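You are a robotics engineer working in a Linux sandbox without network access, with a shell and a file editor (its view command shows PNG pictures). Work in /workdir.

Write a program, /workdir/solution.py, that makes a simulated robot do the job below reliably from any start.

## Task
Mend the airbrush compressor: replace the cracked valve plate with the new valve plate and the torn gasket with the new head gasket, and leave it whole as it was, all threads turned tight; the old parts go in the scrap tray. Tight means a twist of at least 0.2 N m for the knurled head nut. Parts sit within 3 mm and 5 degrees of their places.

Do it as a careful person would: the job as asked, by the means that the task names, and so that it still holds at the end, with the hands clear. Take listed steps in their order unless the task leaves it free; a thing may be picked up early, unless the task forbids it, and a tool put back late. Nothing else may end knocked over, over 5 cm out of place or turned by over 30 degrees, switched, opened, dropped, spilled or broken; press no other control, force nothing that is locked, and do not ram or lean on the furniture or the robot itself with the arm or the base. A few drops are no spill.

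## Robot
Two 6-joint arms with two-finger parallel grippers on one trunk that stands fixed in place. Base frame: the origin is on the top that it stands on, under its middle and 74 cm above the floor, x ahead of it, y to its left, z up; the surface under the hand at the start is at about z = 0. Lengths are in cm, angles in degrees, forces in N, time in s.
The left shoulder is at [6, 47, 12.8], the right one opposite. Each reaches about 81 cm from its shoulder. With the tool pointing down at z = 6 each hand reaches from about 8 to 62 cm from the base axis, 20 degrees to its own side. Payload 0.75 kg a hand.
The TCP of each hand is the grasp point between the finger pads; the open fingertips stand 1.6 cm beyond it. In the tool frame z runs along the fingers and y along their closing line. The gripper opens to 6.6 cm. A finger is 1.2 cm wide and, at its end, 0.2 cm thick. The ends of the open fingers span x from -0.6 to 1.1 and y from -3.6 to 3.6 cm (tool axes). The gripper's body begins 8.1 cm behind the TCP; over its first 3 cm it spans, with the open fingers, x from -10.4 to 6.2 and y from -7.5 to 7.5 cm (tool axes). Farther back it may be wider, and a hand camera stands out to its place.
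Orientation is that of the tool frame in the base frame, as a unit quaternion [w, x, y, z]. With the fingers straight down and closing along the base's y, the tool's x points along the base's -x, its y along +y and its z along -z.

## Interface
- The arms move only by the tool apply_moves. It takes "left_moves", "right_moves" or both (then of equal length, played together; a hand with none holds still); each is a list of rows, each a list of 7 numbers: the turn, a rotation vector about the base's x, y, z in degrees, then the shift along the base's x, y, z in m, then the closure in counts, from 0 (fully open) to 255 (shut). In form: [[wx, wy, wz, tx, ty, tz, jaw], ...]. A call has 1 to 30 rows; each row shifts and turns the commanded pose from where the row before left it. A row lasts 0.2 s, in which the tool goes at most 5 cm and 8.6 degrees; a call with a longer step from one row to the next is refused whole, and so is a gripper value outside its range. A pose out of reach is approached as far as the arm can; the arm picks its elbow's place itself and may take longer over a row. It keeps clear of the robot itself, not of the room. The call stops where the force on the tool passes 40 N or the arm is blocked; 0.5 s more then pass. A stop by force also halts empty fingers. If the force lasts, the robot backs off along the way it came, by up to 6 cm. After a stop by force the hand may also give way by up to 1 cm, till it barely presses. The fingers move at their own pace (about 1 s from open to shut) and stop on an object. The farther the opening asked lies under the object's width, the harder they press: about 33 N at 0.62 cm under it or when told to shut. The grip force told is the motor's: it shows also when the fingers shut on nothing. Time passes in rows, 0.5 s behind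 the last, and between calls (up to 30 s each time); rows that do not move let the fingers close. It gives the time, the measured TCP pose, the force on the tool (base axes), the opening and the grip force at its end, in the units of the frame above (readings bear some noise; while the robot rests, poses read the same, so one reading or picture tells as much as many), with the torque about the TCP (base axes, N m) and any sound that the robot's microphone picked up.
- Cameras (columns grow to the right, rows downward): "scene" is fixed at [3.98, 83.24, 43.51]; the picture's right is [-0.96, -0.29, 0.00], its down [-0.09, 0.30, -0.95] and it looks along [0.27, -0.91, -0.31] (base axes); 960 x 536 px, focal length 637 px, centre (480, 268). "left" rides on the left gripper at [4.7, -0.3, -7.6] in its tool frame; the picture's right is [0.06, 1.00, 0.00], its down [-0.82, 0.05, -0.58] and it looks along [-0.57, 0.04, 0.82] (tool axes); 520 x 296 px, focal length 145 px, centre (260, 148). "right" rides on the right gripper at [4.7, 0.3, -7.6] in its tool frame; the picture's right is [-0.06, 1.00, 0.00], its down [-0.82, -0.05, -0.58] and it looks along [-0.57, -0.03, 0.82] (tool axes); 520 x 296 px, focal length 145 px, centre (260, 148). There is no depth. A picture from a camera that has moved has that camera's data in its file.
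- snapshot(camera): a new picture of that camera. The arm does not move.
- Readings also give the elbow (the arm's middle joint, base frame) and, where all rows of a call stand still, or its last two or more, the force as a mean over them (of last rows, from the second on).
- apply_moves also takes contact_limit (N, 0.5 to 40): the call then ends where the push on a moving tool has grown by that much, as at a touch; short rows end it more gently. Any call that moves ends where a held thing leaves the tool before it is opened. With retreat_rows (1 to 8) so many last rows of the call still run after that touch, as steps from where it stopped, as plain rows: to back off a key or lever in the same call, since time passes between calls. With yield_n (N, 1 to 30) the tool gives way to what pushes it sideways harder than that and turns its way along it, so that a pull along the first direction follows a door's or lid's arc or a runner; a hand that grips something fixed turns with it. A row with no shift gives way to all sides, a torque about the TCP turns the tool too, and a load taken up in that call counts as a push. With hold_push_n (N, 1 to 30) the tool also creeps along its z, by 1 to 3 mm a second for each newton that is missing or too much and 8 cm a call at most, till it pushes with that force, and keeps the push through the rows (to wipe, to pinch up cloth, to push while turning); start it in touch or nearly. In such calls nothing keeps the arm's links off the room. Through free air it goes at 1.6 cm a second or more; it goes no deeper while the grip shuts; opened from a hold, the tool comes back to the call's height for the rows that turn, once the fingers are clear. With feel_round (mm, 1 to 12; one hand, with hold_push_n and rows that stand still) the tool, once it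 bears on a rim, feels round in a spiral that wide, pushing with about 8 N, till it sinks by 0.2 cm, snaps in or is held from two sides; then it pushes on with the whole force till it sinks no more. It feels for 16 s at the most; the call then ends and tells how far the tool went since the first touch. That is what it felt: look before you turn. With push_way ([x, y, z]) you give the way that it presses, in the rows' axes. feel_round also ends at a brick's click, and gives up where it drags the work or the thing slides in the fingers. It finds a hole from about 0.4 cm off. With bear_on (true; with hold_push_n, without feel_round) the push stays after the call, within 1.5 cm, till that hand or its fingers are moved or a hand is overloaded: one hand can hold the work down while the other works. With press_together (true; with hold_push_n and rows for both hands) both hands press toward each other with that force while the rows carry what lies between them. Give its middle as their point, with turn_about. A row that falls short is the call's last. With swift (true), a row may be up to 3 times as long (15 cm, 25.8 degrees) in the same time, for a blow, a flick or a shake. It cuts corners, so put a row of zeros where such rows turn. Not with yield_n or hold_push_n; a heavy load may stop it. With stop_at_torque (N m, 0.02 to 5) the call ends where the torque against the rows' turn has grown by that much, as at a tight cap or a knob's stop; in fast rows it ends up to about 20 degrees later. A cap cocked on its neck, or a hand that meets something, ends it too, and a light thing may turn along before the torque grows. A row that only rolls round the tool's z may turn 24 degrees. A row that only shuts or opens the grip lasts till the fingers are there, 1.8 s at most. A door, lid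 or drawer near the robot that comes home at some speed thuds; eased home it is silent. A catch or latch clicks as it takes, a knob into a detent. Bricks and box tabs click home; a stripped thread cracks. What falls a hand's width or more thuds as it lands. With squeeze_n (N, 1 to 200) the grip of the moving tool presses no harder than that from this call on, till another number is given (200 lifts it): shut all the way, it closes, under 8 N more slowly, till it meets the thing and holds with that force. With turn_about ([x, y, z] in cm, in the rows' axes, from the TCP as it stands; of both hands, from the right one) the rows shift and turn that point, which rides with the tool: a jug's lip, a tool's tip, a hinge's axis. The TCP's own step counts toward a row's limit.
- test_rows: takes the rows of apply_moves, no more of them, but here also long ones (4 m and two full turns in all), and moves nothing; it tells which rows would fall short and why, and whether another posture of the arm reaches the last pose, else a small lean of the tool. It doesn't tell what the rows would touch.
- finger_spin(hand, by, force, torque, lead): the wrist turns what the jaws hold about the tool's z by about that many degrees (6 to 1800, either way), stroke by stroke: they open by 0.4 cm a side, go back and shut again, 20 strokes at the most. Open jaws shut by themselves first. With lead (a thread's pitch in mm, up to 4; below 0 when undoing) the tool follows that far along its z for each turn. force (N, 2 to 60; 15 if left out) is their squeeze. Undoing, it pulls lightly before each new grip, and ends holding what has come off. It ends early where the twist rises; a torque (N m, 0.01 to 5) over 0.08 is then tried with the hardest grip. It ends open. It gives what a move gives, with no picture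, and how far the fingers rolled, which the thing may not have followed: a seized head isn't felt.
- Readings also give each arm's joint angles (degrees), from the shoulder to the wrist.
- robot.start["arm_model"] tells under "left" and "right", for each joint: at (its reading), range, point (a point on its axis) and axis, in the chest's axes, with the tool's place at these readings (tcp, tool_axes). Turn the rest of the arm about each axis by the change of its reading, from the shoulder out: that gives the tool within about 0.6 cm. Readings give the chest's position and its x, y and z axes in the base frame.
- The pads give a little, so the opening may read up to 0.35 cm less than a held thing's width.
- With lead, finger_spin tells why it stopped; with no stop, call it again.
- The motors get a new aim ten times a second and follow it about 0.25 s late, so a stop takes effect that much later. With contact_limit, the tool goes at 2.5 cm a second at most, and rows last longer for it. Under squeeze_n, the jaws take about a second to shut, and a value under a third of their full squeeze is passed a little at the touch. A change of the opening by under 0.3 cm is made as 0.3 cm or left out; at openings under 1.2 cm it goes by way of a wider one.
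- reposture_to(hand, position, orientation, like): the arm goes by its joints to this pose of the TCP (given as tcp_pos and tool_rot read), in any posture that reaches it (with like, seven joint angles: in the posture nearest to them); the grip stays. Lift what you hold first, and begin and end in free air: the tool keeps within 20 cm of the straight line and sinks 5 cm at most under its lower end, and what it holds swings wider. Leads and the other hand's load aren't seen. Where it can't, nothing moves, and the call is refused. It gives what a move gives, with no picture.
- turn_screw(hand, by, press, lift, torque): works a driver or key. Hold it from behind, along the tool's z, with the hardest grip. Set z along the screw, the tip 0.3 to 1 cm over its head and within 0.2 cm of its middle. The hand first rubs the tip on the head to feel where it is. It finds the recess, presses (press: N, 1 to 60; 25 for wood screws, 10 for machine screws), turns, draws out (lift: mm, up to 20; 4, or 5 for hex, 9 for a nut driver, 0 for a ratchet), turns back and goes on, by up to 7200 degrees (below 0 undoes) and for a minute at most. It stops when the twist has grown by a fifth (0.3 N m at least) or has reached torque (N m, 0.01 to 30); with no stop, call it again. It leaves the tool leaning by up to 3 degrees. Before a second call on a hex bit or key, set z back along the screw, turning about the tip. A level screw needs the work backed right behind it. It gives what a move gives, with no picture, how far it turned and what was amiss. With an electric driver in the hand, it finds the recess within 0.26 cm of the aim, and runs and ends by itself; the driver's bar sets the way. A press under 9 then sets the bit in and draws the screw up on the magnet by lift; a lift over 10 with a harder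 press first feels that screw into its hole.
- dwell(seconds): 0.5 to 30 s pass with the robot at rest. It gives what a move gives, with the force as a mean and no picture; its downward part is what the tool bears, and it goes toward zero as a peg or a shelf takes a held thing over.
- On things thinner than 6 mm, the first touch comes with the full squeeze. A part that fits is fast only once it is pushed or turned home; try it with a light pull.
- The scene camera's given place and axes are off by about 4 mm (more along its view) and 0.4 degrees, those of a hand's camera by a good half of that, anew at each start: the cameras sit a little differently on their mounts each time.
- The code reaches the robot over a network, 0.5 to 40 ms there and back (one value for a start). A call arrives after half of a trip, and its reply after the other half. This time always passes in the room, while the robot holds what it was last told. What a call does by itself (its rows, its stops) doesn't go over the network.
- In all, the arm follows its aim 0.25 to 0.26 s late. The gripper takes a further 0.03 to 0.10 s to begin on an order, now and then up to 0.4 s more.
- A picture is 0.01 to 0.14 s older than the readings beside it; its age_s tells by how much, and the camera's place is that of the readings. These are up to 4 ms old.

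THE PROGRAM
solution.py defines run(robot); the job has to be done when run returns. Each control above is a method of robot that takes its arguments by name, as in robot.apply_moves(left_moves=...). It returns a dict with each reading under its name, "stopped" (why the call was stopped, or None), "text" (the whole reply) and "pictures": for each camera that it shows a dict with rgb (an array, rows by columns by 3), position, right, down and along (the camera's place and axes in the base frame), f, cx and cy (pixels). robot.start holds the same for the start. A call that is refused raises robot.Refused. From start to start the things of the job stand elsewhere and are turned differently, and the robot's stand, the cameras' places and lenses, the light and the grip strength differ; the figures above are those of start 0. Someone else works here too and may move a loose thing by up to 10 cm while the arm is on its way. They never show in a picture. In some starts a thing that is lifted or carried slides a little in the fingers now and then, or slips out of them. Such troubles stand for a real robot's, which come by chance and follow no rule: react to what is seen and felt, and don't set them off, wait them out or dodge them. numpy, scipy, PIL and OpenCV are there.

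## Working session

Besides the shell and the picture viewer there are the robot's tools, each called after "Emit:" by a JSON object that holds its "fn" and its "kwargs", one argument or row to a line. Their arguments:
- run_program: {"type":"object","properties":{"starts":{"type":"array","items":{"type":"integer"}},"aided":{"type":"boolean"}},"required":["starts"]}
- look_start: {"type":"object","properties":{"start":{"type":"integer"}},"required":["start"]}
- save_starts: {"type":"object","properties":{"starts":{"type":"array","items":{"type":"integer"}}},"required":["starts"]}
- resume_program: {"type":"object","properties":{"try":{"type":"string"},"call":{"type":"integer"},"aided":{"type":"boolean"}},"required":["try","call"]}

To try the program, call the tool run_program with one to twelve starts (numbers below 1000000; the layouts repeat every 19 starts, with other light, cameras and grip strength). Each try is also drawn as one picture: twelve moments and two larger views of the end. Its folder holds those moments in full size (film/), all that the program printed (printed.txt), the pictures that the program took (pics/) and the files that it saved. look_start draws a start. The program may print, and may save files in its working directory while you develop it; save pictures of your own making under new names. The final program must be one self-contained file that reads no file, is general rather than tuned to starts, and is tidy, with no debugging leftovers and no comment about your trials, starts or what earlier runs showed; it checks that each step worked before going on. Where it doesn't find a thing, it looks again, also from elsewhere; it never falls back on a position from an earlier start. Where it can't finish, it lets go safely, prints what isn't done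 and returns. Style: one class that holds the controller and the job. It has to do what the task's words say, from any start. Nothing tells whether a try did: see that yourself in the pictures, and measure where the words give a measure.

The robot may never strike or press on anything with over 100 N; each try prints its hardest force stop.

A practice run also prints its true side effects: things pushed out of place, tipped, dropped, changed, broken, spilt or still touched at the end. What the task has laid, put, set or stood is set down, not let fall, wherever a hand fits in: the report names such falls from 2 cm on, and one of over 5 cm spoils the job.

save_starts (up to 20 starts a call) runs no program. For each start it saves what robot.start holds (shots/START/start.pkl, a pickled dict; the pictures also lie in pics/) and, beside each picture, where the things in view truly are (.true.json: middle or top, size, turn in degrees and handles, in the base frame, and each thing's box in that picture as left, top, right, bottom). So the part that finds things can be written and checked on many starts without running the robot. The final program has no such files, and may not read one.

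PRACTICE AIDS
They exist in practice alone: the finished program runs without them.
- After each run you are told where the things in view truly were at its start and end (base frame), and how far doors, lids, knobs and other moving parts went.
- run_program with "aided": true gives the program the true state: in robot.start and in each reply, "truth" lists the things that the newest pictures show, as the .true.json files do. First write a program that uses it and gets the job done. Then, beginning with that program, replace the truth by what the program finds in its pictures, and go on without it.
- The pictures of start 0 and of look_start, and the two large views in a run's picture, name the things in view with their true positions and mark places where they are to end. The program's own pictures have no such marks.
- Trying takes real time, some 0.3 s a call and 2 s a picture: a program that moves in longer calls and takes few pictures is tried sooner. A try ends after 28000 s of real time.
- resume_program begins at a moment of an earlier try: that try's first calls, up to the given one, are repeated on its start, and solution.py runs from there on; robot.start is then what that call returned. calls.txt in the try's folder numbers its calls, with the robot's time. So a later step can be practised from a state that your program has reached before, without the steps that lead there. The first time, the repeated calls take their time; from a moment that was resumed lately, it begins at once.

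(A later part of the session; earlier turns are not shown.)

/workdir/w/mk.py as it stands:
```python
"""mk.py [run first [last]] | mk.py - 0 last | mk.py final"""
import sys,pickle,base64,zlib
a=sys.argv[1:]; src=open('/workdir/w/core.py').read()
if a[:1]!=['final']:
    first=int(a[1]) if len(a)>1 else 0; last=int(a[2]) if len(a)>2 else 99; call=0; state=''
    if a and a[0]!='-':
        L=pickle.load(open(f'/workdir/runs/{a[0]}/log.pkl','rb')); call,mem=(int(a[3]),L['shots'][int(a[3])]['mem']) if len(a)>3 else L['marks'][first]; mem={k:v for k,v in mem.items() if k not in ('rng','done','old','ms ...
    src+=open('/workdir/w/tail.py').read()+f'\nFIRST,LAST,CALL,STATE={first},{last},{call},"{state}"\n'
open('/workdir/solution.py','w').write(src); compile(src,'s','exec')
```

```bash
cd /workdir/w && cmp core.py core_032.py; python3 mk.py final; cd /workdir; wc -l solution.py; python3 -m py_compile solution.py && echo ok; awk 'length>125' solution.py | wc -l; grep -n "open(\|pickle\|truth\|TODO\|debug\|^class \|^def " solution.py
```

```text
1554 solution.py
ok
0
78:def pose(place=(0, 0, 0), turn=(0, 0, 0)):
86:def flat(x, y, yaw=0, z=0):
90:def raised(matrix, by):
94:def turn_of(matrix):
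98:def twist_of(matrix):
102:def bearing(vector):
106:def tilt_of(matrix):
110:def wrap(angle, span=360):
114:def moved(matrix, points):
118:def lattice(xs, ys, zs):
122:def box(x0, x1, y0, y1, z0, z1, rounding=0):
132:def rod(axis, a, b, radius, low, high, low_rounding=0, high_rounding=0):
161:class Mender:
1553:def run(robot):
```

```bash
cd /workdir; sed -n 1,420p solution.py
```

```text
"""Mends the airbrush compressor: fits the new valve plate and head gasket and scraps the old ones.

Everything is found in the hand cameras' pictures by fitting shape models to colour edges. Each
sight of the compressor also refines the arms' joint offsets and the cameras' mounts.
Lengths are in cm and angles in degrees; a pose is a 4 x 4 matrix. A part's frame lies in the
middle of its underside, the compressor's on the table under its head, with x along the studs' line.
"""
from collections import namedtuple

import cv2
import numpy as np
from numpy.linalg import inv, norm
from scipy.spatial.transform import Rotation

HANDS = ('left', 'right')
JOINTS = [0, 1, 3, 4, 5, 6]                 # the readings that belong to real joints
SHOULDER = {'left': np.array([6, 47, 12.8]), 'right': np.array([6, -47, 12.8])}
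REACH, CLOSEST = 59.5, 17.8                 # how far from its shoulder a wrist can work
WRIST, FINGERTIP, OPEN = 20., 1.6, 6.6
DOWN = np.diag([-1., 1, -1, 1])             # the tool pointing down, its camera looking along x

STUD, STUD_TIP = 3.1, 19.                   # the studs' distance from the middle, and their height
THREAD, PITCH = .6, .1                      # how far a nut is screwed down, and how far by each turn
TURNS, STROKE = 360 * THREAD / PITCH, 315   # a stroke of whole eighths keeps the fingers on the knurl's flats
OVER_NUT = .7                               # the TCP's height over the middle of a nut that is turned
MARGIN = 1.3                                # room round the hand where it lays a part down
TOUCH = 8.5                                 # N of upward force beyond all friction
TIGHT = .33                                 # N m that the nuts are given, beyond the wrist's friction

# For picking up: the steepest lean, the least room and how far off the middle; the gentlest limits first.
LIMITS = (16, .2, 0), (28, .2, 0), (40, -.3, 2.5), (40, -1.5, 2.5)

# Where a part's holes are tried, one after the other, relative to where the studs are seen.
PROBES = [(0, 0)] * 2 + [(radius * np.cos(angle), radius * np.sin(angle)) for radius, count in ((.15, 4), (.28, 8))
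                         for angle in np.arange(count) * 2 * np.pi / count]

# seat: height on the compressor; along: place on the studs' line; spare: left below the fingertips
Part = namedtuple('Part', 'length width height colour seat along spare', defaults=(0, 0, 0))
PARTS = {
    'cracked plate': Part(8.8, 5., .8, 'soot', 11.8),
    'valve plate': Part(8.8, 5., .8, 'metal', 11.8),
    'torn gasket': Part(9.4, 5.8, .5, 'rust', 12.6, 0, -.15),
    'head gasket': Part(9.4, 5.8, .5, 'green', 12.6, 0, -.15),
    'cylinder head': Part(8.8, 5.2, 2.2, 'metal', 13.1, 0, .5),
    'head cover': Part(9.2, 5.6, 1., 'dark', 15.3, 0, .1),
    'first sleeve': Part(1.6, 1.6, 1.2, 'grey', 16.3, -STUD, .2),
    'second sleeve': Part(1.6, 1.6, 1.2, 'grey', 16.3, STUD, .2),
    'first nut': Part(2.6, 2.6, 1.3, 'brass', 17.5, -STUD, .15),
    'second nut': Part(2.6, 2.6, 1.3, 'brass', 17.5, STUD, .15),
    'scrap tray': Part(19., 15., 2.5, 'red'),
}
SPARES = ('valve plate', 'head gasket')
SCRAP = ('torn gasket', 'cracked plate')
COVERS = ('head cover', 'cylinder head')
SLEEVES = ('first sleeve', 'second sleeve')
NUTS = ('first nut', 'second nut')
STRIPES = {'valve plate': (0, .65), 'head cover': (1.42, 0)}        # reeds or ribs per cm, by which a top is known

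# log red/green and its spread, log blue/green and its spread, range of log brightness over the table's
COLOURS = {
    'table': (-.21, .06, -.15, .06, -.9, .35), 'dark': (0, .07, .01, .07, -3, -.45),
    'metal': (0, .06, 0, .06, -.6, .6), 'grey': (0, .06, 0, .06, -1.1, .6), 'light': (0, .06, 0, .06, -.2, .7),
    'black': (0, .2, 0, .2, -4, -1.5), 'blue': (-.42, .2, .4, .16, -1.6, 0),
    'brass': (.22, .12, -1.1, .4, -1, .5), 'green': (-.75, .2, -.4, .1, -.5, .5),
    'rust': (.4, .1, -.22, .08, -1.3, -.3), 'soot': (.17, .08, -.17, .08, -1.2, -.25),
    'red': (.9, .25, -.05, .1, -1.5, 0),
}
# Shapes of unknown colour: a 'hole' has edges, a 'mirror' only backs those of others, a 'mask' hides them.
SHADES = [*COLOURS, 'hole', 'mirror', 'mask']
TABLE, MIRROR, MASK = (SHADES.index(shade) for shade in ('table', 'mirror', 'mask'))
KINDRED = ('dark', 'metal', 'grey', 'light', 'black', 'hole', 'mirror', 'mask'), ('rust', 'soot')    # easily confused
MATCH, SURE = .36, .7                       # share of a model's edges borne out: at least, and beyond doubt

CELL = .5
GRID = np.stack(np.meshgrid(np.arange(0, 47, CELL), np.arange(-46, 46, CELL), [0.]), -1)[:, :, 0]


def pose(place=(0, 0, 0), turn=(0, 0, 0)):
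    """The pose with that place and rotation vector."""
    matrix = np.eye(4)
    matrix[:3, :3] = cv2.Rodrigues(np.radians(np.asarray(turn, float)))[0]
    matrix[:3, 3] = place
    return matrix


def flat(x, y, yaw=0, z=0):
    return pose((x, y, z), (0, 0, yaw))


def raised(matrix, by):
    return pose((0, 0, by)) @ matrix


def turn_of(matrix):
    return Rotation.from_matrix(matrix[:3, :3]).as_rotvec(degrees=True)


def twist_of(matrix):
    return np.r_[matrix[:3, 3], turn_of(matrix)]


def bearing(vector):
    return np.degrees(np.arctan2(vector[1], vector[0]))


def tilt_of(matrix):
    return np.degrees(np.arccos(np.clip(matrix[2, 2], -1, 1)))


def wrap(angle, span=360):
    return (angle + span / 2) % span - span / 2


def moved(matrix, points):
    return np.asarray(points) @ matrix[:3, :3].T + matrix[:3, 3]


def lattice(xs, ys, zs):
    return np.array([[x, y, z] for x in xs for y in ys for z in zs], float)


def box(x0, x1, y0, y1, z0, z1, rounding=0):
    """The corners of a box."""
    corners = lattice((x0 + rounding, x1 - rounding), (y0 + rounding, y1 - rounding), (z0 + rounding, z1 - rounding))
    if not rounding:
        return corners
    ways = np.array([[i, j, 3 - i - j] for i in range(4) for j in range(4 - i)], float)
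    ways *= rounding / norm(ways, axis=1, keepdims=True)
    return (corners[:, None] + lattice(*[(-1, 1)] * 3)[:, None] * ways).reshape(-1, 3)


def rod(axis, a, b, radius, low, high, low_rounding=0, high_rounding=0):
    """The corners of a cylinder along 'x', 'y' or 'z' whose other two coordinates are a and b."""
    around = np.linspace(0, 2 * np.pi, 32, endpoint=False)
    rings = []
    for end, way, rounding in ((low, 1, low_rounding), (high, -1, high_rounding)):
        for angle in np.radians([0, 30, 60, 90] if rounding else [0]):
            r, level = radius - rounding * (1 - np.sin(angle)), end + way * rounding * (1 - np.cos(angle))
            rings.append(np.c_[a + r * np.cos(around), b + r * np.sin(around), np.full(32, level)])
    return np.vstack(rings)[:, {'x': [2, 0, 1], 'y': [0, 2, 1], 'z': [0, 1, 2]}[axis]]


# A shape is a convex body: (corners, shade, layer). Higher layers hide lower ones.
BODY = [
    (box(-7.43, -4.59, -6.04, 6.04, 1.4, 1.61), 'dark', 3),
    (box(10.68, 13.52, -6.04, 6.04, 1.4, 1.61), 'dark', 3),
    (rod('x', 0, 5.93, 2.06, -14.3, -11.23, .3, .3), 'metal', 9),
    (rod('x', 0, 5.93, 3.98, -10.28, -4.62, .55), 'dark', 9),
    (box(-4.57, 4.3, -4.17, 4.17, 1.78, 9.88, .61), 'blue', 9),
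    (rod('x', 0, 5.93, 4.46, 4.4, 11.59), 'blue', 9),
    (rod('x', 0, 5.93, 4.59, 11.59, 14.23, 0, .66), 'dark', 9),
    (box(7.87, 10.63, -7.53, -4.77, 6.15, 8.41), 'metal', 9),
    (rod('z', 9.25, -6.15, 1.05, 8.41, 10.05), 'dark', 9),
    (rod('y', 9.25, 7.38, 1.66, -9.03, -7.57), 'dark', 9),
    (rod('z', 0, 0, 2.6, 9.6, 11.4), 'mask', 11),
]
FINGER_END = np.array([[.89, 0, 1.6], [-.14, 0, 1.6], [-.66, 0, -1.5], [1.06, 1.93, -.5]])    # as the camera sees it
PALM = lattice(np.linspace(-10.4, 6.2, 7), np.linspace(-7.5, 7.5, 7), (-7.8,))      # the gripper body's underside


class Mender:
    """The controller and the job.

    A LookupError means that a thing is not where it was taken to be, and the step is begun anew;
    a RuntimeError ends the job.
    """

    def __init__(self, robot):
        self.robot = robot
        self.reading = robot.start
        self.links = {hand: self.arm_links(hand) for hand in HANDS}
        self.aim = {hand: self.read_pose(hand) for hand in HANDS}      # the commanded poses
        self.jaw = {hand: 0 for hand in HANDS}
        # For each arm six joint offsets and its camera's shift and turn; then the compressor's x, y and yaw.
        self.state = np.zeros(27)
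        self.spread = np.diag(np.r_[([2.5] * 6 + [.3] * 6) * 2, 50, 50, 90] ** 2)
        self.located = False
        # What bears each thing (the table, the compressor, the tray or a hand), and the thing's pose in that frame.
        # A part that has fallen and does not lie flat on the table is 'astray'.
        self.things = {name: ('compressor', self.seat(name)) for name in SCRAP + COVERS + SLEEVES + NUTS}
        self.lost = []                                                 # things whose place is in doubt
        self.snags = []                                                # tool poses on the way to which something was met
        self.clearance = 1.7                                           # kept under the travelling hand
        self.wound = {name: TURNS for name in NUTS}                    # degrees that each nut is screwed down
        self.free = np.zeros(GRID.shape[:2], bool)                     # where the table was last seen bare

    # ---------------------------------------------------------------- where things are

    @staticmethod
    def is_round(name):
        return name in SLEEVES + NUTS

    @staticmethod
    def seat(name):
        return pose((PARTS[name].along, 0, PARTS[name].seat))

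    def frame(self, bearer):
        if bearer in HANDS:
            return self.tool(bearer)
        return np.eye(4) if bearer in ('table', 'astray') else self.where(bearer)

    def where(self, name):
        if name == 'compressor':
            return flat(*self.state[24:])
        bearer, place = self.things[name]
        return self.frame(bearer) @ place

    @staticmethod
    def middle(name, place):
        return moved(place, (0, 0, PARTS[name].height / 2))

    @staticmethod
    def turned(name, place, turn):
        """A part's pose after a turn about its middle, in its own axes."""
        half = PARTS[name].height / 2
        return place @ pose((0, 0, half), turn) @ pose((0, 0, -half))

    def corners(self, name):
        x, y = np.array(PARTS[name][:2]) / 2
        return moved(self.where(name), box(-x, x, -y, y, 0, PARTS[name].height))

    def on_its_side(self, name):
        return self.is_round(name) and self.things[name][0] == 'astray' and abs(tilt_of(self.where(name)) - 90) < 45

    def upside_down(self, name):
        bearer, place = self.things[name]
        return tilt_of(DOWN @ place if bearer in HANDS else place) > 120

    def note(self, name, bearer, place):
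        self.things[name] = (bearer, inv(self.frame(bearer)) @ place)

    def borne_by(self, bearer):
        return [name for name in self.things if self.things[name][0] == bearer]

    def missed(self, name, how):
        """Notes that a thing has to be looked for, and returns the error to raise."""
        if name not in self.lost:
            self.lost.append(name)
        return LookupError(f'the {name} {how}')

    # ---------------------------------------------------------------- the arms' geometry

    def arm_links(self, hand):
        model, chest = self.reading['arm_model'][hand], np.array(self.reading['chest position'])
        axes = np.array(model['axis'], float)[JOINTS]
        tool = pose(np.array(model['tcp']) + chest, turn_of(np.array(model['tool_axes']).T))
        return (np.array(model['at'])[JOINTS], np.array(model['point'])[JOINTS] + chest,
                axes / norm(axes, axis=1, keepdims=True), tool)

    def forward(self, hand, joints):
        """The tool's pose at these joint angles, and how it shifts and turns by a degree of each joint."""
        zero, points, axes, tool = self.links[hand]
        chain, pivots, ways = np.eye(4), [], []
        for angle, point, axis in zip(joints - zero, points, axes):
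            pivots.append(moved(chain, point))
            ways.append(chain[:3, :3] @ axis)
            chain = chain @ pose(point, axis * angle) @ pose(-point)
        chain = chain @ tool
        return chain, np.c_[np.radians(np.cross(ways, chain[:3, 3] - pivots)), ways].T

    def inverse(self, hand, goal, joints):
        """The joint angles for a tool pose, from angles nearby."""
        for _ in range(4):
            now, slopes = self.forward(hand, joints)
            miss = np.r_[goal[:3, 3] - now[:3, 3], turn_of(goal @ inv(now))]
            joints = joints + np.clip(np.linalg.solve(slopes.T @ slopes + 1e-4 * np.eye(6), slopes.T @ miss), -20, 20)
        return joints

    def displacement(self, hand, joints, by):
        """How the hand is displaced when its joints stand by that much off these angles."""
        return self.forward(hand, joints + by)[0] @ inv(self.forward(hand, joints)[0])

    @staticmethod
    def share(hand):
        """The entries of the state that hold an arm's errors."""
        return np.arange(12) + 12 * HANDS.index(hand)

    def joints(self, hand):
        return np.array(self.reading[hand + '_joint angles'], float)[JOINTS]

    def read_pose(self, hand):
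        w, x, y, z = self.reading[hand + '_tool_rot']
        return pose(self.reading[hand + '_tcp_pos'], Rotation.from_quat([x, y, z, w]).as_rotvec(degrees=True))

    def tool(self, hand):
        """Where the tool truly is."""
        return self.displacement(hand, self.joints(hand), self.state[self.share(hand)[:6]]) @ self.read_pose(hand)

    def camera(self, picture, state=None):
        """Where the camera truly was."""
        errors = (self.state if state is None else state)[self.share(picture['hand'])]
        return (self.displacement(picture['hand'], picture['joints'], errors[:6]) @ picture['pose']
                @ pose(errors[6:9], errors[9:]))

    def gauge(self, pictures):
        """Learns how a camera sits on its hand from where its pictures show the fingers' ends."""
        errors, prior = [], np.diag(1 / np.repeat([.35, .25], 3) ** 2)
        for picture in pictures:
            end, expected = FINGER_END + [0, picture['opening'] / 2, 0], inv(picture['mount'])
            shapes = (end, 'dark', 1), (np.vstack([end[2:], end[2:] + [0, 3, -2]]), 'mask', 2)
            model = [(corners * [1, side, 1], shade, layer) for side in (1, -1) for corners, shade, layer in shapes]
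            match, seen, _ = self.fit(picture, model, expected, [], expected, prior)
            errors += [twist_of(expected @ inv(seen))] * bool(match > MATCH)
        if errors:
            mount = self.share(pictures[0]['hand'])[6:]
            self.state[mount] = np.median(errors, 0)
            self.spread[mount, mount] = np.repeat([.07, .25], 3) ** 2

    def learn(self, picture, seen, weights):
        """Refines the state by a sight of the compressor (a Kalman filter). False if the sight cannot be right."""
        noise = 2 * inv(weights + 1e-4 * np.eye(6)) + np.diag([.015] * 3 + [.06] * 3) ** 2
        used = np.r_[self.share(picture['hand']), 24:27]

        def miss(state):
            return twist_of(inv(seen) @ inv(self.camera(picture, state)) @ flat(*state[24:]))

        for shifted in ((.01, .01, .03), (5, 5, 15)):
            spread, state = self.spread.copy(), self.state
            spread[used, used] += np.r_[[.07] * 6, [0] * 6, shifted] ** 2
            for _ in range(4):
                base, slopes = miss(state), np.zeros((6, 27))
                for index in used:
                    slopes[:, index] = (miss(state + .01 * np.eye(27)[index]) - base) / .01
                surprise = -base - slopes @ (self.state - state)
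                trust = inv(slopes @ spread @ slopes.T + noise)
                gain = spread @ slopes.T @ trust
                state = self.state + gain @ surprise
            if surprise @ trust @ surprise < 45:
                spread -= gain @ slopes @ spread
                self.state, self.spread = state, (spread + spread.T) / 2
                return True
        return False

    # ---------------------------------------------------------------- shape models

    def part_shapes(self, name):
        part = PARTS[name]
        x, y, z = part.length / 2, part.width / 2, part.height
        if name == 'scrap tray':
            return [(box(-x, x, -y, y, 0, z), part.colour, .1)]
        if self.on_its_side(name):
            return [(rod('z', 0, 0, y - .06, 0, z), part.colour, part.width)]
        face = 0 if self.upside_down(name) else z
        if name in NUTS:
            shapes = [(rod('z', 0, 0, 1.27, 0, z, .1, .1), part.colour, z)]
        elif name in SLEEVES:
            top = 'light' if name in self.borne_by('compressor') else part.colour     # against the dark cover
            shapes = [(rod('z', 0, 0, .812, 0, z), 'mirror', z), (rod('z', 0, 0, .812, z, z), top, z + .01)]
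        else:
            marks = [(rod('z', along, 0, .38, face, face), 'hole') for along in (-STUD, STUD)]
            if name.endswith('gasket'):
                marks.append((rod('z', 0, 0, 1.66, face, face), 'hole'))
            if name.endswith('plate') and face:
                marks += [(box(-1.2, 1.2, side - .33, side + .33, z, z), 'blue' if name in SPARES else 'dark')
                          for side in (-.77, .77)]
            return [(box(-x, x, -y, y, 0, z), part.colour, z)] + [(*mark, z + .01) for mark in marks]
        if name not in self.borne_by('compressor'):
            shapes.append((rod('z', 0, 0, .32, face, face), 'black', z + .02))
        return shapes

    def compressor_shapes(self, without=None):
        fitted = self.borne_by('compressor')
        top = {name: self.things[name][1][2, 3] + PARTS[name].height for name in fitted}
        uppermost = max((name for name in fitted if not self.is_round(name)), key=top.get, default=None)
        shapes = BODY + [(box(-4.12, 4.12, -2.21, 2.21, 11.4, 11.8), 'mask' if fitted else 'metal', 11.8)]
        if not fitted:
            shapes.append((rod('z', 0, 0, 1.64, 11.8, 11.8), 'soot', 11.81))
        for name in fitted:
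            if name != without:
                place, bare = self.things[name][1], self.is_round(name) or name == uppermost
                shapes += [(moved(place, corners), shade if bare else 'mask', layer + place[2, 3])
                           for corners, shade, layer in self.part_shapes(name)]
        for along in (-STUD, STUD):
            foot = max([11.8] + [top[name] for name in fitted if PARTS[name].along in (0, along)])
            if foot < 17.2:
                shapes.append((rod('z', along, 0, .22, foot, 17.2), 'mask', 17.2))
            if foot < STUD_TIP - .1:
                shapes.append((rod('z', along, 0, .29, max(foot, 17.2), STUD_TIP, 0, .1), 'metal', STUD_TIP))
        return shapes

    @staticmethod
    def finger_shapes(opening):
        finger = np.array([[-.7, 0, 1.7], [1.2, 0, 1.7], [-.7, .4, 1.7], [1.2, .4, 1.7], [-1.3, -.1, -5],
                           [2, -.1, -5], [-1.3, 4, -4], [2.2, 4, -3.2], [2.2, 9, -4.6]]) + [0, opening / 2, 0]
        return [(corners, 'mask', 99) for corners in (finger, finger * [1, -1, 1], box(-6, 2, -9, 9, -7, -5.5))]

    def scenery(self, picture, without=None):
        """All that is known to be there but the one thing, as shapes in the camera's frame."""
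        groups = [(self.where(name), self.part_shapes(name)) for name in self.things
                  if name != without and self.things[name][0] != 'compressor']
        if self.located and without != 'compressor':
            groups.append((self.where('compressor'), self.compressor_shapes(without)))
        camera = self.camera(picture)
        groups.append((camera @ inv(self.mount(picture)), self.finger_shapes(picture['opening'])))
        return [(moved(inv(camera) @ place, corners), shade, layer + place[2, 3])
                for place, shapes in groups for corners, shade, layer in shapes]

    def mount(self, picture):
        """The camera's pose in the tool's frame."""
        errors = self.state[self.share(picture['hand'])]
        return picture['mount'] @ pose(errors[6:9], errors[9:])

    # ---------------------------------------------------------------- pictures

    def look(self, hand):
        """Takes a picture with a hand's camera."""
        picture = self.develop(hand, self.robot.snapshot(camera=hand)['pictures'][hand])
        if self.located:
            self.chart(picture)
        return picture

    def develop(self, hand, shot):
        """Rates each pixel for each shade, with the table's colour as the white balance."""
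        logs = np.log(cv2.GaussianBlur(shot['rgb'].astype('f4'), (0, 0), .6) + 8)
        tints = np.stack([logs[..., 0] - logs[..., 1], logs[..., 2] - logs[..., 1], logs[..., 1]], -1)
        table = tints[((tints > [-.4, -.33, 4.4]) & (tints < [-.1, -.03, 6])).all(-1)]
        if len(table) > 2000:
            tints += [-.21, -.15, 0] - np.median(table, 0)
        else:
            tints -= [0, 0, 5.17]
```

```bash
cd /workdir; sed -n 420,800p solution.py
```

```text
            tints -= [0, 0, 5.17]
        red, blue, light = np.moveaxis(tints, -1, 0)
        likeness = []
        for mid_red, red_spread, mid_blue, blue_spread, darkest, lightest in COLOURS.values():
            distance = (((red - mid_red) / red_spread) ** 2 + ((blue - mid_blue) / blue_spread) ** 2
                        + ((light - np.clip(light, darkest, lightest)) / .15) ** 2)
            likeness.append(1 / (1 + (distance / 5) ** 2))
        likeness += [np.zeros_like(light)] * (len(SHADES) - len(COLOURS))
        place = pose(shot['position'], turn_of(np.stack([shot['right'], shot['down'], shot['along']], 1)))
        return dict(hand=hand, joints=self.joints(hand), pose=place, mount=inv(self.read_pose(hand)) @ place,
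                    opening=self.reading[hand + '_grip_width'], rgb=shot['rgb'].astype('f4'),
                    likeness=np.stack(likeness, -1), focal=shot['f'], centre=np.array([shot['cx'], shot['cy']]) - .5)

    @staticmethod
    def project(picture, points):
        return points[..., :2] / np.maximum(points[..., 2:], .3) * picture['focal'] + picture['centre']

    @staticmethod
    def sample(image, pixels, blend=cv2.INTER_LINEAR):
        pixels = pixels.astype('f4')
        return cv2.remap(image, pixels[..., 0], pixels[..., 1], blend)

    def paint(self, picture, shapes):
        """Which shape shows at each half pixel (-1 for none), each shape's outline, and its rank from the back."""
        canvas = np.full(2 * np.array(picture['rgb'].shape[:2]), -1, np.int32)
        order = sorted(range(len(shapes)), key=lambda k: (shapes[k][2], -norm(shapes[k][0].mean(0))))
        outlines = {}
        for k in order:
            corners = shapes[k][0]
            if corners[:, 2].max() > .5:
                pixels = self.project(picture, corners)
                hull = cv2.convexHull(pixels.astype('f4'), returnPoints=False)[:, 0]
                cv2.fillConvexPoly(canvas, np.round(pixels[hull] * 32 + 8).astype('i4'), k, shift=4)
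                outlines[k] = corners[hull], pixels[hull]
        return canvas, outlines, np.r_[np.argsort(order), -1]

    def hidden(self, picture, shapes, border):
        """The pixels that these shapes hide, with a border."""
        covered = (self.paint(picture, shapes)[0][::2, ::2] >= 0).astype('u1')
        return cv2.dilate(covered, np.ones((2 * border + 1,) * 2, 'u1'))

    def edges(self, picture, model, seen, others):
        """Samples along the model's visible edges: points, pixels, outward normals, inner and outer shade."""
        shapes = [(moved(seen, corners), shade, layer) for corners, shade, layer in model] + others
        shades = np.array([SHADES.index(shape[1]) for shape in shapes] + [TABLE])
        canvas, outlines, rank = self.paint(picture, shapes)
        samples = [np.zeros((0, 8))]
        for k, (corners, pixels) in outlines.items():
            sides = np.roll(pixels, -1, 0) - pixels
            lengths = norm(sides, axis=1)
            ends = np.r_[0, np.cumsum(lengths)]
            if k >= len(model) or shades[k] >= MIRROR or corners[:, 2].min() < .5 or ends[-1] < 15:
                continue
            count = max(12, int(ends[-1] / 3))
            along = (np.arange(count) + .5) * ends[-1] / count
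            side = np.searchsorted(ends, along) - 1
            part = ((along - ends[side]) / lengths[side])[:, None]
            first, second = corners[side], np.roll(corners, -1, 0)[side]
            deep = part * first[:, 2:] / (part * first[:, 2:] + (1 - part) * second[:, 2:])
            samples.append(np.c_[first + deep * (second - first), pixels[side] + part * sides[side],
                                 sides[side, ::-1] * [1, -1] / lengths[side, None], np.full(count, k)])
        samples = np.vstack(samples)
        samples = samples[((samples[:, 3:5] > 3) & (samples[:, 3:5] < np.array(canvas.shape[::-1]) / 2 - 4)).all(1)]
        points, pixels, normals, owner = samples[:, :3], samples[:, 3:5], samples[:, 5:7], samples[:, 7].astype(int)
        inner, outer = (canvas[tuple(np.round((pixels + step * normals) * 2 + .5).astype(int).T[::-1])]
                        for step in (-1, 1.5))
        shown = ((inner == owner) & (rank[outer] < rank[owner])
                 & (shades[outer] != shades[owner]) & (shades[outer] != MASK))
        return moved(inv(seen), points[shown]), pixels[shown], normals[shown], shades[owner[shown]], shades[outer[shown]]

    @staticmethod
    def agreement(picture, pixels, normals, inner, outer, gap=2.):
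        """How well the colours on both sides of edges are those expected, from 0 to 1."""
        likeness = picture['likeness']
        last = np.array(likeness.shape[1::-1]) - 1
        within, beyond = (np.moveaxis(np.clip(np.round(pixels + step * normals).astype(int), 0, last), -1, 0)[::-1]
                          for step in (-gap, gap))
        return (.6 * np.maximum(likeness[(*within, inner)] - likeness[(*beyond, inner)], 0)
                + .4 * np.maximum(likeness[(*beyond, outer)] - likeness[(*within, outer)], 0))

    def slide(self, picture, model, seen, others, span):
        """Shifts a model across the picture to where it agrees best. Returns the agreement and the new pose."""
        _, pixels, normals, inner, outer = self.edges(picture, model, seen, others)
        if len(pixels) < 10:
            return 0, seen
        shifts = lattice(range(-span, span + 1, 2), range(-span, span + 1, 2), [0])[:, :2]
        scores = self.agreement(picture, pixels + shifts[:, None], normals, inner, outer, 2.5).mean(1)
        old, new = (np.r_[pixels.mean(0) + shift - picture['centre'], picture['focal']]
                    for shift in (0, shifts[scores.argmax()]))
        return scores.max(), pose(turn=np.degrees(np.cross(old, new) / norm(old) / norm(new))) @ seen

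    def trace(self, picture, pixels, normals, inner, outer, span):
        """The best real edge across each expected one, and its weight."""
        steps = np.arange(-span - 1.5, span + 1.51, .25)
        line = pixels[:, None] + steps[:, None] * normals[:, None]
        aside = .8 * normals[:, None, ::-1] * [1, -1]
        colours = sum(self.sample(picture['rgb'], line + k * aside, cv2.INTER_CUBIC) for k in (-1, 0, 1)) / 3
        contrast, steps, line = norm(colours[:, 8:] - colours[:, :-8], axis=2), steps[4:-4], line[:, 4:-4]
        peak = np.zeros_like(contrast)
        peak[:, 1:-1] = (contrast[:, 1:-1] >= contrast[:, 2:]) & (contrast[:, 1:-1] > contrast[:, :-2])
        merit = peak * np.minimum(contrast / 40, 1) * (
            self.agreement(picture, line, normals[:, None], inner[:, None], outer[:, None]) + .1)
        best, rows = (merit * np.exp(-.5 * (steps / span) ** 2)).argmax(1), np.arange(len(pixels))
        weight = np.minimum(1.6 * merit[rows, best], 1) * (contrast[rows, best] > 12)
        light = np.maximum(colours, 0) ** 2.2           # the lens blurs light, so edges lie where that changes most
        contrast = norm(light[:, 8:] - light[:, :-8], axis=2)
        best = np.clip((contrast * (abs(np.arange(len(steps)) - best[:, None]) <= 1)).argmax(1), 1, len(steps) - 2)
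        before, at, after = (contrast[rows, best + k] for k in (-1, 0, 1))
        offset = steps[best] + .25 * np.clip(.5 * (before - after) / np.minimum(before - 2 * at + after, -1e-6), -1, 1)
        return pixels + offset[:, None] * normals, weight

    def fit(self, picture, model, seen, others, expected, prior):
        """Fits a model to the picture's edges. Returns the match, its pose in the camera and that pose's weights."""
        scale = picture['focal'] / norm(seen[:3, 3])
        for span in (np.clip(.7 * scale, 6, 10), 5, 3, 2, 1.5, 1.5):
            points, pixels, normals, inner, outer = self.edges(picture, model, seen, others)
            if len(points) < 10:
                return 0, seen, None
            found, merit = self.trace(picture, pixels, normals, inner, outer, span)
            for _ in range(3):
                now = moved(seen, points)
                miss = ((self.project(picture, now) - found) * normals).sum(1)
                slopes = np.c_[normals, -(normals * now[:, :2]).sum(1) / now[:, 2]] * picture['focal'] / now[:, 2:]
                slopes = slopes @ seen[:3, :3]
                slopes = np.c_[slopes, np.radians(np.cross(points, slopes))]
                weight = merit / (1 + (miss / max(.3 * span, .06 * scale)) ** 2)
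                weights = slopes.T @ (slopes * weight[:, None])
                step = -np.linalg.solve(weights + prior,
                                        slopes.T @ (weight * miss) + prior @ twist_of(inv(expected) @ seen))
                seen = seen @ pose(step[:3], step[3:])
        return weight.sum() / (len(weight) + 4), seen, weights

    def leeway(self, name):
        """How far a thing's shift and turn may be off what is expected, along its own axes."""
        if name == 'compressor':
            return 2, 2, 2, 3, 3, 8
        if name == 'scrap tray':
            return 3, 3, .2, .2, .2, 10
        bearer = self.things[name][0]
        if not self.is_round(name):
            return (1, .15, .5, 1, 6, 1.5) if bearer in HANDS else (2, 2, 1, 1.5, 1.5, 10)
        # A picture tells little of the height of so small a part.
        if self.on_its_side(name):
            return .1, 2, 2, 10, .2, .2
        return (.5, .15, .01, .2, .2, .2) if bearer in HANDS else (2, 2, .01 if bearer == 'compressor' else .1, .2, .2, .2)

    def best_fit(self, picture, name, guesses, span):
        """The best fit of a thing near any of these poses."""
        if not guesses:
            return 0, None, None
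        camera, others = self.camera(picture), self.scenery(picture, name)
        if name == 'compressor':
            model = self.compressor_shapes()
        else:
            model = [(corners, shade, layer + guesses[0][2, 3]) for corners, shade, layer in self.part_shapes(name)]
        guesses, prior = [inv(camera) @ guess for guess in guesses], np.diag(1 / np.square(self.leeway(name)))
        best = self.fit(picture, model, guesses[0], others, guesses[0], prior)
        enough = (MATCH + 2 * SURE) / 3 if name == 'compressor' else SURE       # its rounded edges show less well
        for scales in ((1,), (.88, 1.1))[:1 if name == 'scrap tray' else 2]:
            if best[0] < enough:
                starts = [(*self.slide(picture, model, pose(guess[:3, 3] * (scale - 1)) @ guess, others, span), guess)
                          for guess in guesses for scale in scales]
                for _, start, guess in sorted(starts, key=lambda start: -start[0])[:3]:
                    best = max(best, self.fit(picture, model, start, others, guess, prior), key=lambda fit: fit[0])
        return best

    def sight(self, picture, name, span=10):
        """Fits a thing near where it is expected, and notes its pose if it is there. Returns the match, or 0."""
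        guesses = [self.where(name)]
        if name in self.borne_by(picture['hand']):      # it may have slid along the fingers
            guesses += [guesses[0] @ flat(share * PARTS[name].length, 0) for share in (-.22, -.11, .11, .22)]
        match, seen, weights = self.best_fit(picture, name, guesses, span)
        return match * (match > MATCH and self.accept(picture, name, seen, weights))

    def accept(self, picture, name, seen, weights):
        place = self.camera(picture) @ seen
        if name == 'scrap tray':
            place = flat(*place[:2, 3], bearing(place[:, 0]))
        if name != 'compressor':
            self.note(name, self.things[name][0], place)
            return True
        if not self.located:
            self.state[24:] = *place[:2, 3], bearing(place[:, 0])
        self.state[26] = bearing(place[:, 0]) + wrap(self.state[26] - bearing(place[:, 0]))
        learnt = self.learn(picture, seen, weights)
        self.located |= learnt
        return learnt

    def unexplained(self, picture, name, level):
        """The pixels where a thing at that level could show: all but what stands higher or is of its colour."""
        colour = PARTS[name].colour if name in PARTS else None
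        kin = next((group for group in KINDRED if colour in group), (colour,))
        shapes = [shape for shape in self.scenery(picture, name) if shape[1] in kin or shape[2] > level + 2.9]
        return (1 - self.hidden(picture, shapes, 1)).astype('f4')

    def candidates(self, picture, name, marks, near, radius, level=0):
        """Level poses at which the picture shows these marks (shade, height, x, length, width), each with a score."""
        camera, shown = self.camera(picture), self.unexplained(picture, name, level)
        cell = max(.2, marks[0][4] / 12)
        steps = np.arange(-radius, radius, cell)
        plane = np.stack(np.meshgrid(near[0] + steps, near[1] + steps, [level]), -1)[:, :, 0]
        yaws = np.arange(0, 360 if len(marks) > 1 else 180, 180 if self.is_round(name) else 10)
        scores = np.zeros((len(yaws), len(steps), len(steps)), 'f4')
        for shade, height, x, length, width in marks:
            pixels = self.project(picture, moved(inv(camera), plane + [0, 0, height]))
            visible = self.sample(shown, pixels)
            chart = self.sample(picture['likeness'][..., SHADES.index(shade)].astype('f4'), pixels) * visible
            half = int((abs(x) + np.hypot(length, width) / 2) / cell) + 5
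            offsets = np.stack(np.meshgrid(*[np.arange(-half, half + 1) * cell] * 2), -1)
            for score, yaw in zip(scores, yaws):
                beyond = (abs(offsets @ flat(0, 0, yaw)[:2, :2] - [x, 0]) - [length / 2, width / 2]).max(-1)
                within, ring = beyond < -cell / 2, (beyond > cell) & (beyond < 4 * cell)
                for image, kernel in ((1.25 * chart - .25 * visible, within), (-chart, ring)):
                    score += cv2.filter2D(image, -1, kernel / kernel.sum() / len(marks), borderType=cv2.BORDER_CONSTANT)
        score = scores.max(0) * (norm(plane[..., :2] - camera[:2, 3], axis=-1) < 1.6 * (camera[2, 3] - level))
        peaks = np.argwhere((score > .12) & (score == cv2.dilate(score, np.ones((13, 13), 'u1'))))
        peaks = sorted(map(tuple, peaks), key=lambda peak: -score[peak])[:4]
        return [(score[peak], flat(*plane[peak][:2], yaws[scores[(..., *peak)].argmax()], level)) for peak in peaks]

    def search(self, pictures, name, near=(28, 0), radius=48, least=MATCH):
        """Looks for a thing anywhere on the table within that distance of a point, and notes its best match."""
        before = self.things.get(name)
        if name == 'compressor':
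            marks = [('blue', 8, 8, 7, 8.5), ('dark', 8, -7.5, 5.5, 7.5), ('metal', 7, -12.8, 3, 4)]
            marks += [(PARTS[part].colour, PARTS[part].seat + PARTS[part].height, PARTS[part].along, *PARTS[part][:2])
                      for part in self.borne_by(name) if part in NUTS]
        else:
            marks = [(PARTS[name].colour, PARTS[name].height, 0, *PARTS[name][:2])]
            yaw = bearing(self.where(name if before else 'compressor')[:, 0])
            self.things[name] = ('table', self.where(name) if before else np.eye(4))
        fits = []
        for picture in pictures:
            found = self.candidates(picture, name, marks, near, radius)
            if name == 'compressor':
                guesses = [guess @ flat(0, 0, turn) for _, guess in found for turn in (-16, -8, 0, 8, 16)]
            else:       # of a thing's two look-alike turns the lesser is taken
                guesses = [flat(*guess[:2, 3], yaw + wrap(bearing(guess[:, 0]) - yaw, 180)) for _, guess in found]
            match, seen, weights = self.best_fit(picture, name, guesses, 14 if name == 'compressor' else 4)
            if match > least:
                fits.append((match * found[0][0], picture, name, seen, weights))
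        if fits:
            return self.accept(*max(fits, key=lambda fit: fit[0])[1:])
        self.things.pop(name, None)
        if before:
            self.things[name] = before
        return False

    def suspects(self, picture, name):
        """Where a fallen part might lie, on the table or on the compressor, each place with a score."""
        part, camera = PARTS[name], self.camera(picture)
        areas = [(camera[:2, 3], 40, 0)] + [(self.state[24:26], radius, level) for radius, level in ((14, 10), (7, 17))]
        found = [candidate for area in areas if area[2] < camera[2, 3] - 9
                 for candidate in self.candidates(picture, name, [(part.colour, part.height, 0, *part[:2])], *area)]
        return [(score, place) for score, place in found if 0 < place[0, 3] < 50 and norm(place[:2, 3]) > 8]

    def triangulate(self, pictures, name, place):
        """Fits a part to several pictures in turn, its height and tilt free. Returns the match and its pose."""
        self.things[name] = ('astray', place)
        shapes, spread, matches = self.part_shapes(name), np.diag([2., 2, 2, 12, 12, 12]) ** 2, []
        for picture in pictures * 2:
            camera, others = self.camera(picture), self.scenery(picture, name)
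            model = [(corners, shade, layer + self.middle(name, place)[2]) for corners, shade, layer in shapes]
            expected = inv(camera) @ place
            start = self.slide(picture, model, expected, others, 8 if len(matches) < len(pictures) else 2)[1]
            match, seen, weights = self.fit(picture, model, start, others, expected, inv(spread))
            matches.append(match)
            if match > .2:
                place, spread = camera @ seen, inv(inv(spread) + weights) + np.diag([.1] * 3 + [1] * 3) ** 2
        return np.mean(sorted(matches[len(pictures):])[-2:]), place

    def attitude(self, pictures, name, guess):
        """How a fallen part lies near a level pose: the best match of all ways, and that pose."""
        if self.is_round(name):
            starts = [self.turned(name, guess @ flat(0, 0, yaw, .3), (0, 90, 0)) for yaw in (0, 45, 90, 135)]
        else:
            turns = (20, 0, 0), (-20, 0, 0), (0, 15, 0), (0, -15, 0)
            starts = [self.turned(name, raised(guess, 1), turn) for turn in turns]
        return max((self.triangulate(pictures, name, start) for start in [guess] + starts), key=lambda fit: fit[0])

    def identify(self, pictures, name, guess):
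        """Notes how a fallen part lies near a level pose. False if the pictures do not show it there."""
        part, before, last = PARTS[name], self.things[name], self.where(name)
        match, place = self.attitude(pictures, name, guess)
        middle = self.middle(name, place)
        self.things[name] = before
        if match < self.proof(name) or any(norm(middle - self.corners(other).mean(0)) < 1.3 for other in self.things
                                           if other != name and PARTS[other].colour == part.colour):
            return False
        if self.is_round(name):
            lying = abs(tilt_of(place) - 90) < 45
            rest = part.width / 2 if lying else part.height / 2
            z = (middle[2] if middle[2] > rest + .5 else rest) - part.height / 2
            place = self.turned(name, flat(*middle[:2], bearing(place[:, 2]), z), (0, 90 * lying, 0))
            overturned = name in NUTS and place[:3, 2] @ last[:3, 2] < 0        # its two faces look alike
        else:
            place = place @ flat(0, 0, 180 * (place[:3, 0] @ last[:3, 0] < 0))
            overturned = name in STRIPES and np.median([self.stripes(picture, name, place) for picture in pictures]) < .015
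        place = self.turned(name, place, (180 * overturned, 0, 0))
        if self.is_seated(name, place):
            self.note(name, 'compressor', self.destination(name, 'fit'))
        else:
            self.note(name, 'table' if tilt_of(place) < 4 and place[2, 3] < .5 else 'astray', place)
        return True

    def stripes(self, picture, name, place):
        """The contrast with which a part's reeds or ribs show on its upper face."""
        face = np.stack(np.meshgrid(*[np.linspace(-1.5, 1.5, 31)] * 2, [PARTS[name].height]), -1)[:, :, 0]
        pixels = self.project(picture, moved(inv(self.camera(picture)) @ place, face))
        light, weights = np.log(self.sample(picture['rgb'][..., 0], pixels) + 8), np.outer(*[np.hanning(31)] * 2)
        light -= np.average(light, weights=weights)
        return abs(np.average(light * np.exp(2j * np.pi * face[..., :2] @ STRIPES[name]), weights=weights))

    def proof(self, name):
        """The match that tells a part from its look-alikes."""
        return MATCH if self.is_round(name) else .45

    def chart(self, picture):
        """Notes where the picture shows bare table and where not."""
        camera = self.camera(picture)
        pixels = self.project(picture, moved(inv(camera), GRID))
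        shown = self.sample(1 - self.hidden(picture, self.scenery(picture), 5), pixels, cv2.INTER_NEAREST) > 0
        shown &= norm(GRID[..., :2] - camera[:2, 3], axis=-1) < 1.3 * camera[2, 3]
        bare = self.sample(cv2.medianBlur(picture['likeness'][..., TABLE].astype('f4'), 5), pixels) > .3
        self.free[shown] = bare[shown]

    # ---------------------------------------------------------------- moving

    def play(self, hand, poses, stride=8.4, **options):
        """Leads the commanded pose through these poses. Returns why the arm stopped, if it did."""
        aim, rows, aims = self.aim[hand], [], []
        for goal in poses:
            shift, turn = goal[:3, 3] - aim[:3, 3], turn_of(goal @ inv(aim))
            count = int(max(norm(shift) / 4.8, norm(turn) / stride)) + 1
            shift, turn = np.round(shift / count, 2), np.round(turn / count, 2)
            for _ in range(count):
                aim = pose(aim[:3, 3] + shift, turn) @ pose(-aim[:3, 3]) @ aim
                aims.append(aim)
                rows.append([*turn.tolist(), *(shift / 100).tolist(), self.jaw[hand]])
        stopped = None
        while rows and not stopped:
            self.reading = self.robot.apply_moves(**{hand + '_moves': rows[:30]}, **options)
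            stopped = self.reading['stopped']
            self.aim[hand] = self.command_for(hand, self.tool(hand), self.joints(hand)) if stopped else aims[:30][-1]
            rows, aims = rows[30:], aims[30:]
            for name in self.borne_by(hand):
                if not self.grips(hand, name):
                    self.note(name, 'table', self.where(name))
                    raise self.missed(name, 'has slipped out of the fingers')
        return stopped

    def grips(self, hand, name):
        return abs(self.reading[hand + '_grip_width'] - PARTS[name].width + .1) < .45

    def set_opening(self, hand, width):
        self.jaw[hand] = int(round(255 * np.clip(1 - width / OPEN, 0, 1)))

    def open_to(self, hand, width):
        self.set_opening(hand, width)
        self.play(hand, [self.aim[hand]])

    def shut(self, hand, name, squeeze=200):
        self.set_opening(hand, 0)
        self.play(hand, [self.aim[hand]], squeeze_n=squeeze)
        if not self.grips(hand, name):
            self.play(hand, [self.aim[hand]] * 3)
        if not self.grips(hand, name):
            raise self.missed(name, 'is not between the fingers')

    @staticmethod
    def arm_line(hand, tool):
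        """From the shoulder to the wrist."""
        return tool[:3, 3] - WRIST * tool[:3, 2] - SHOULDER[hand]

    def bend(self, hand, tool):
        """How far the wrist bends the hand down off the forearm's line."""
        line = self.arm_line(hand, tool)
        span = norm(line[:2])
        forearm = bearing((span, line[2])) - np.degrees(np.arccos(min(norm(line) / (REACH + 1), 1)))
        return forearm - bearing((tool[:2, 2] @ line[:2] / span, tool[2, 2]))

    def reachable(self, hand, tool):
```

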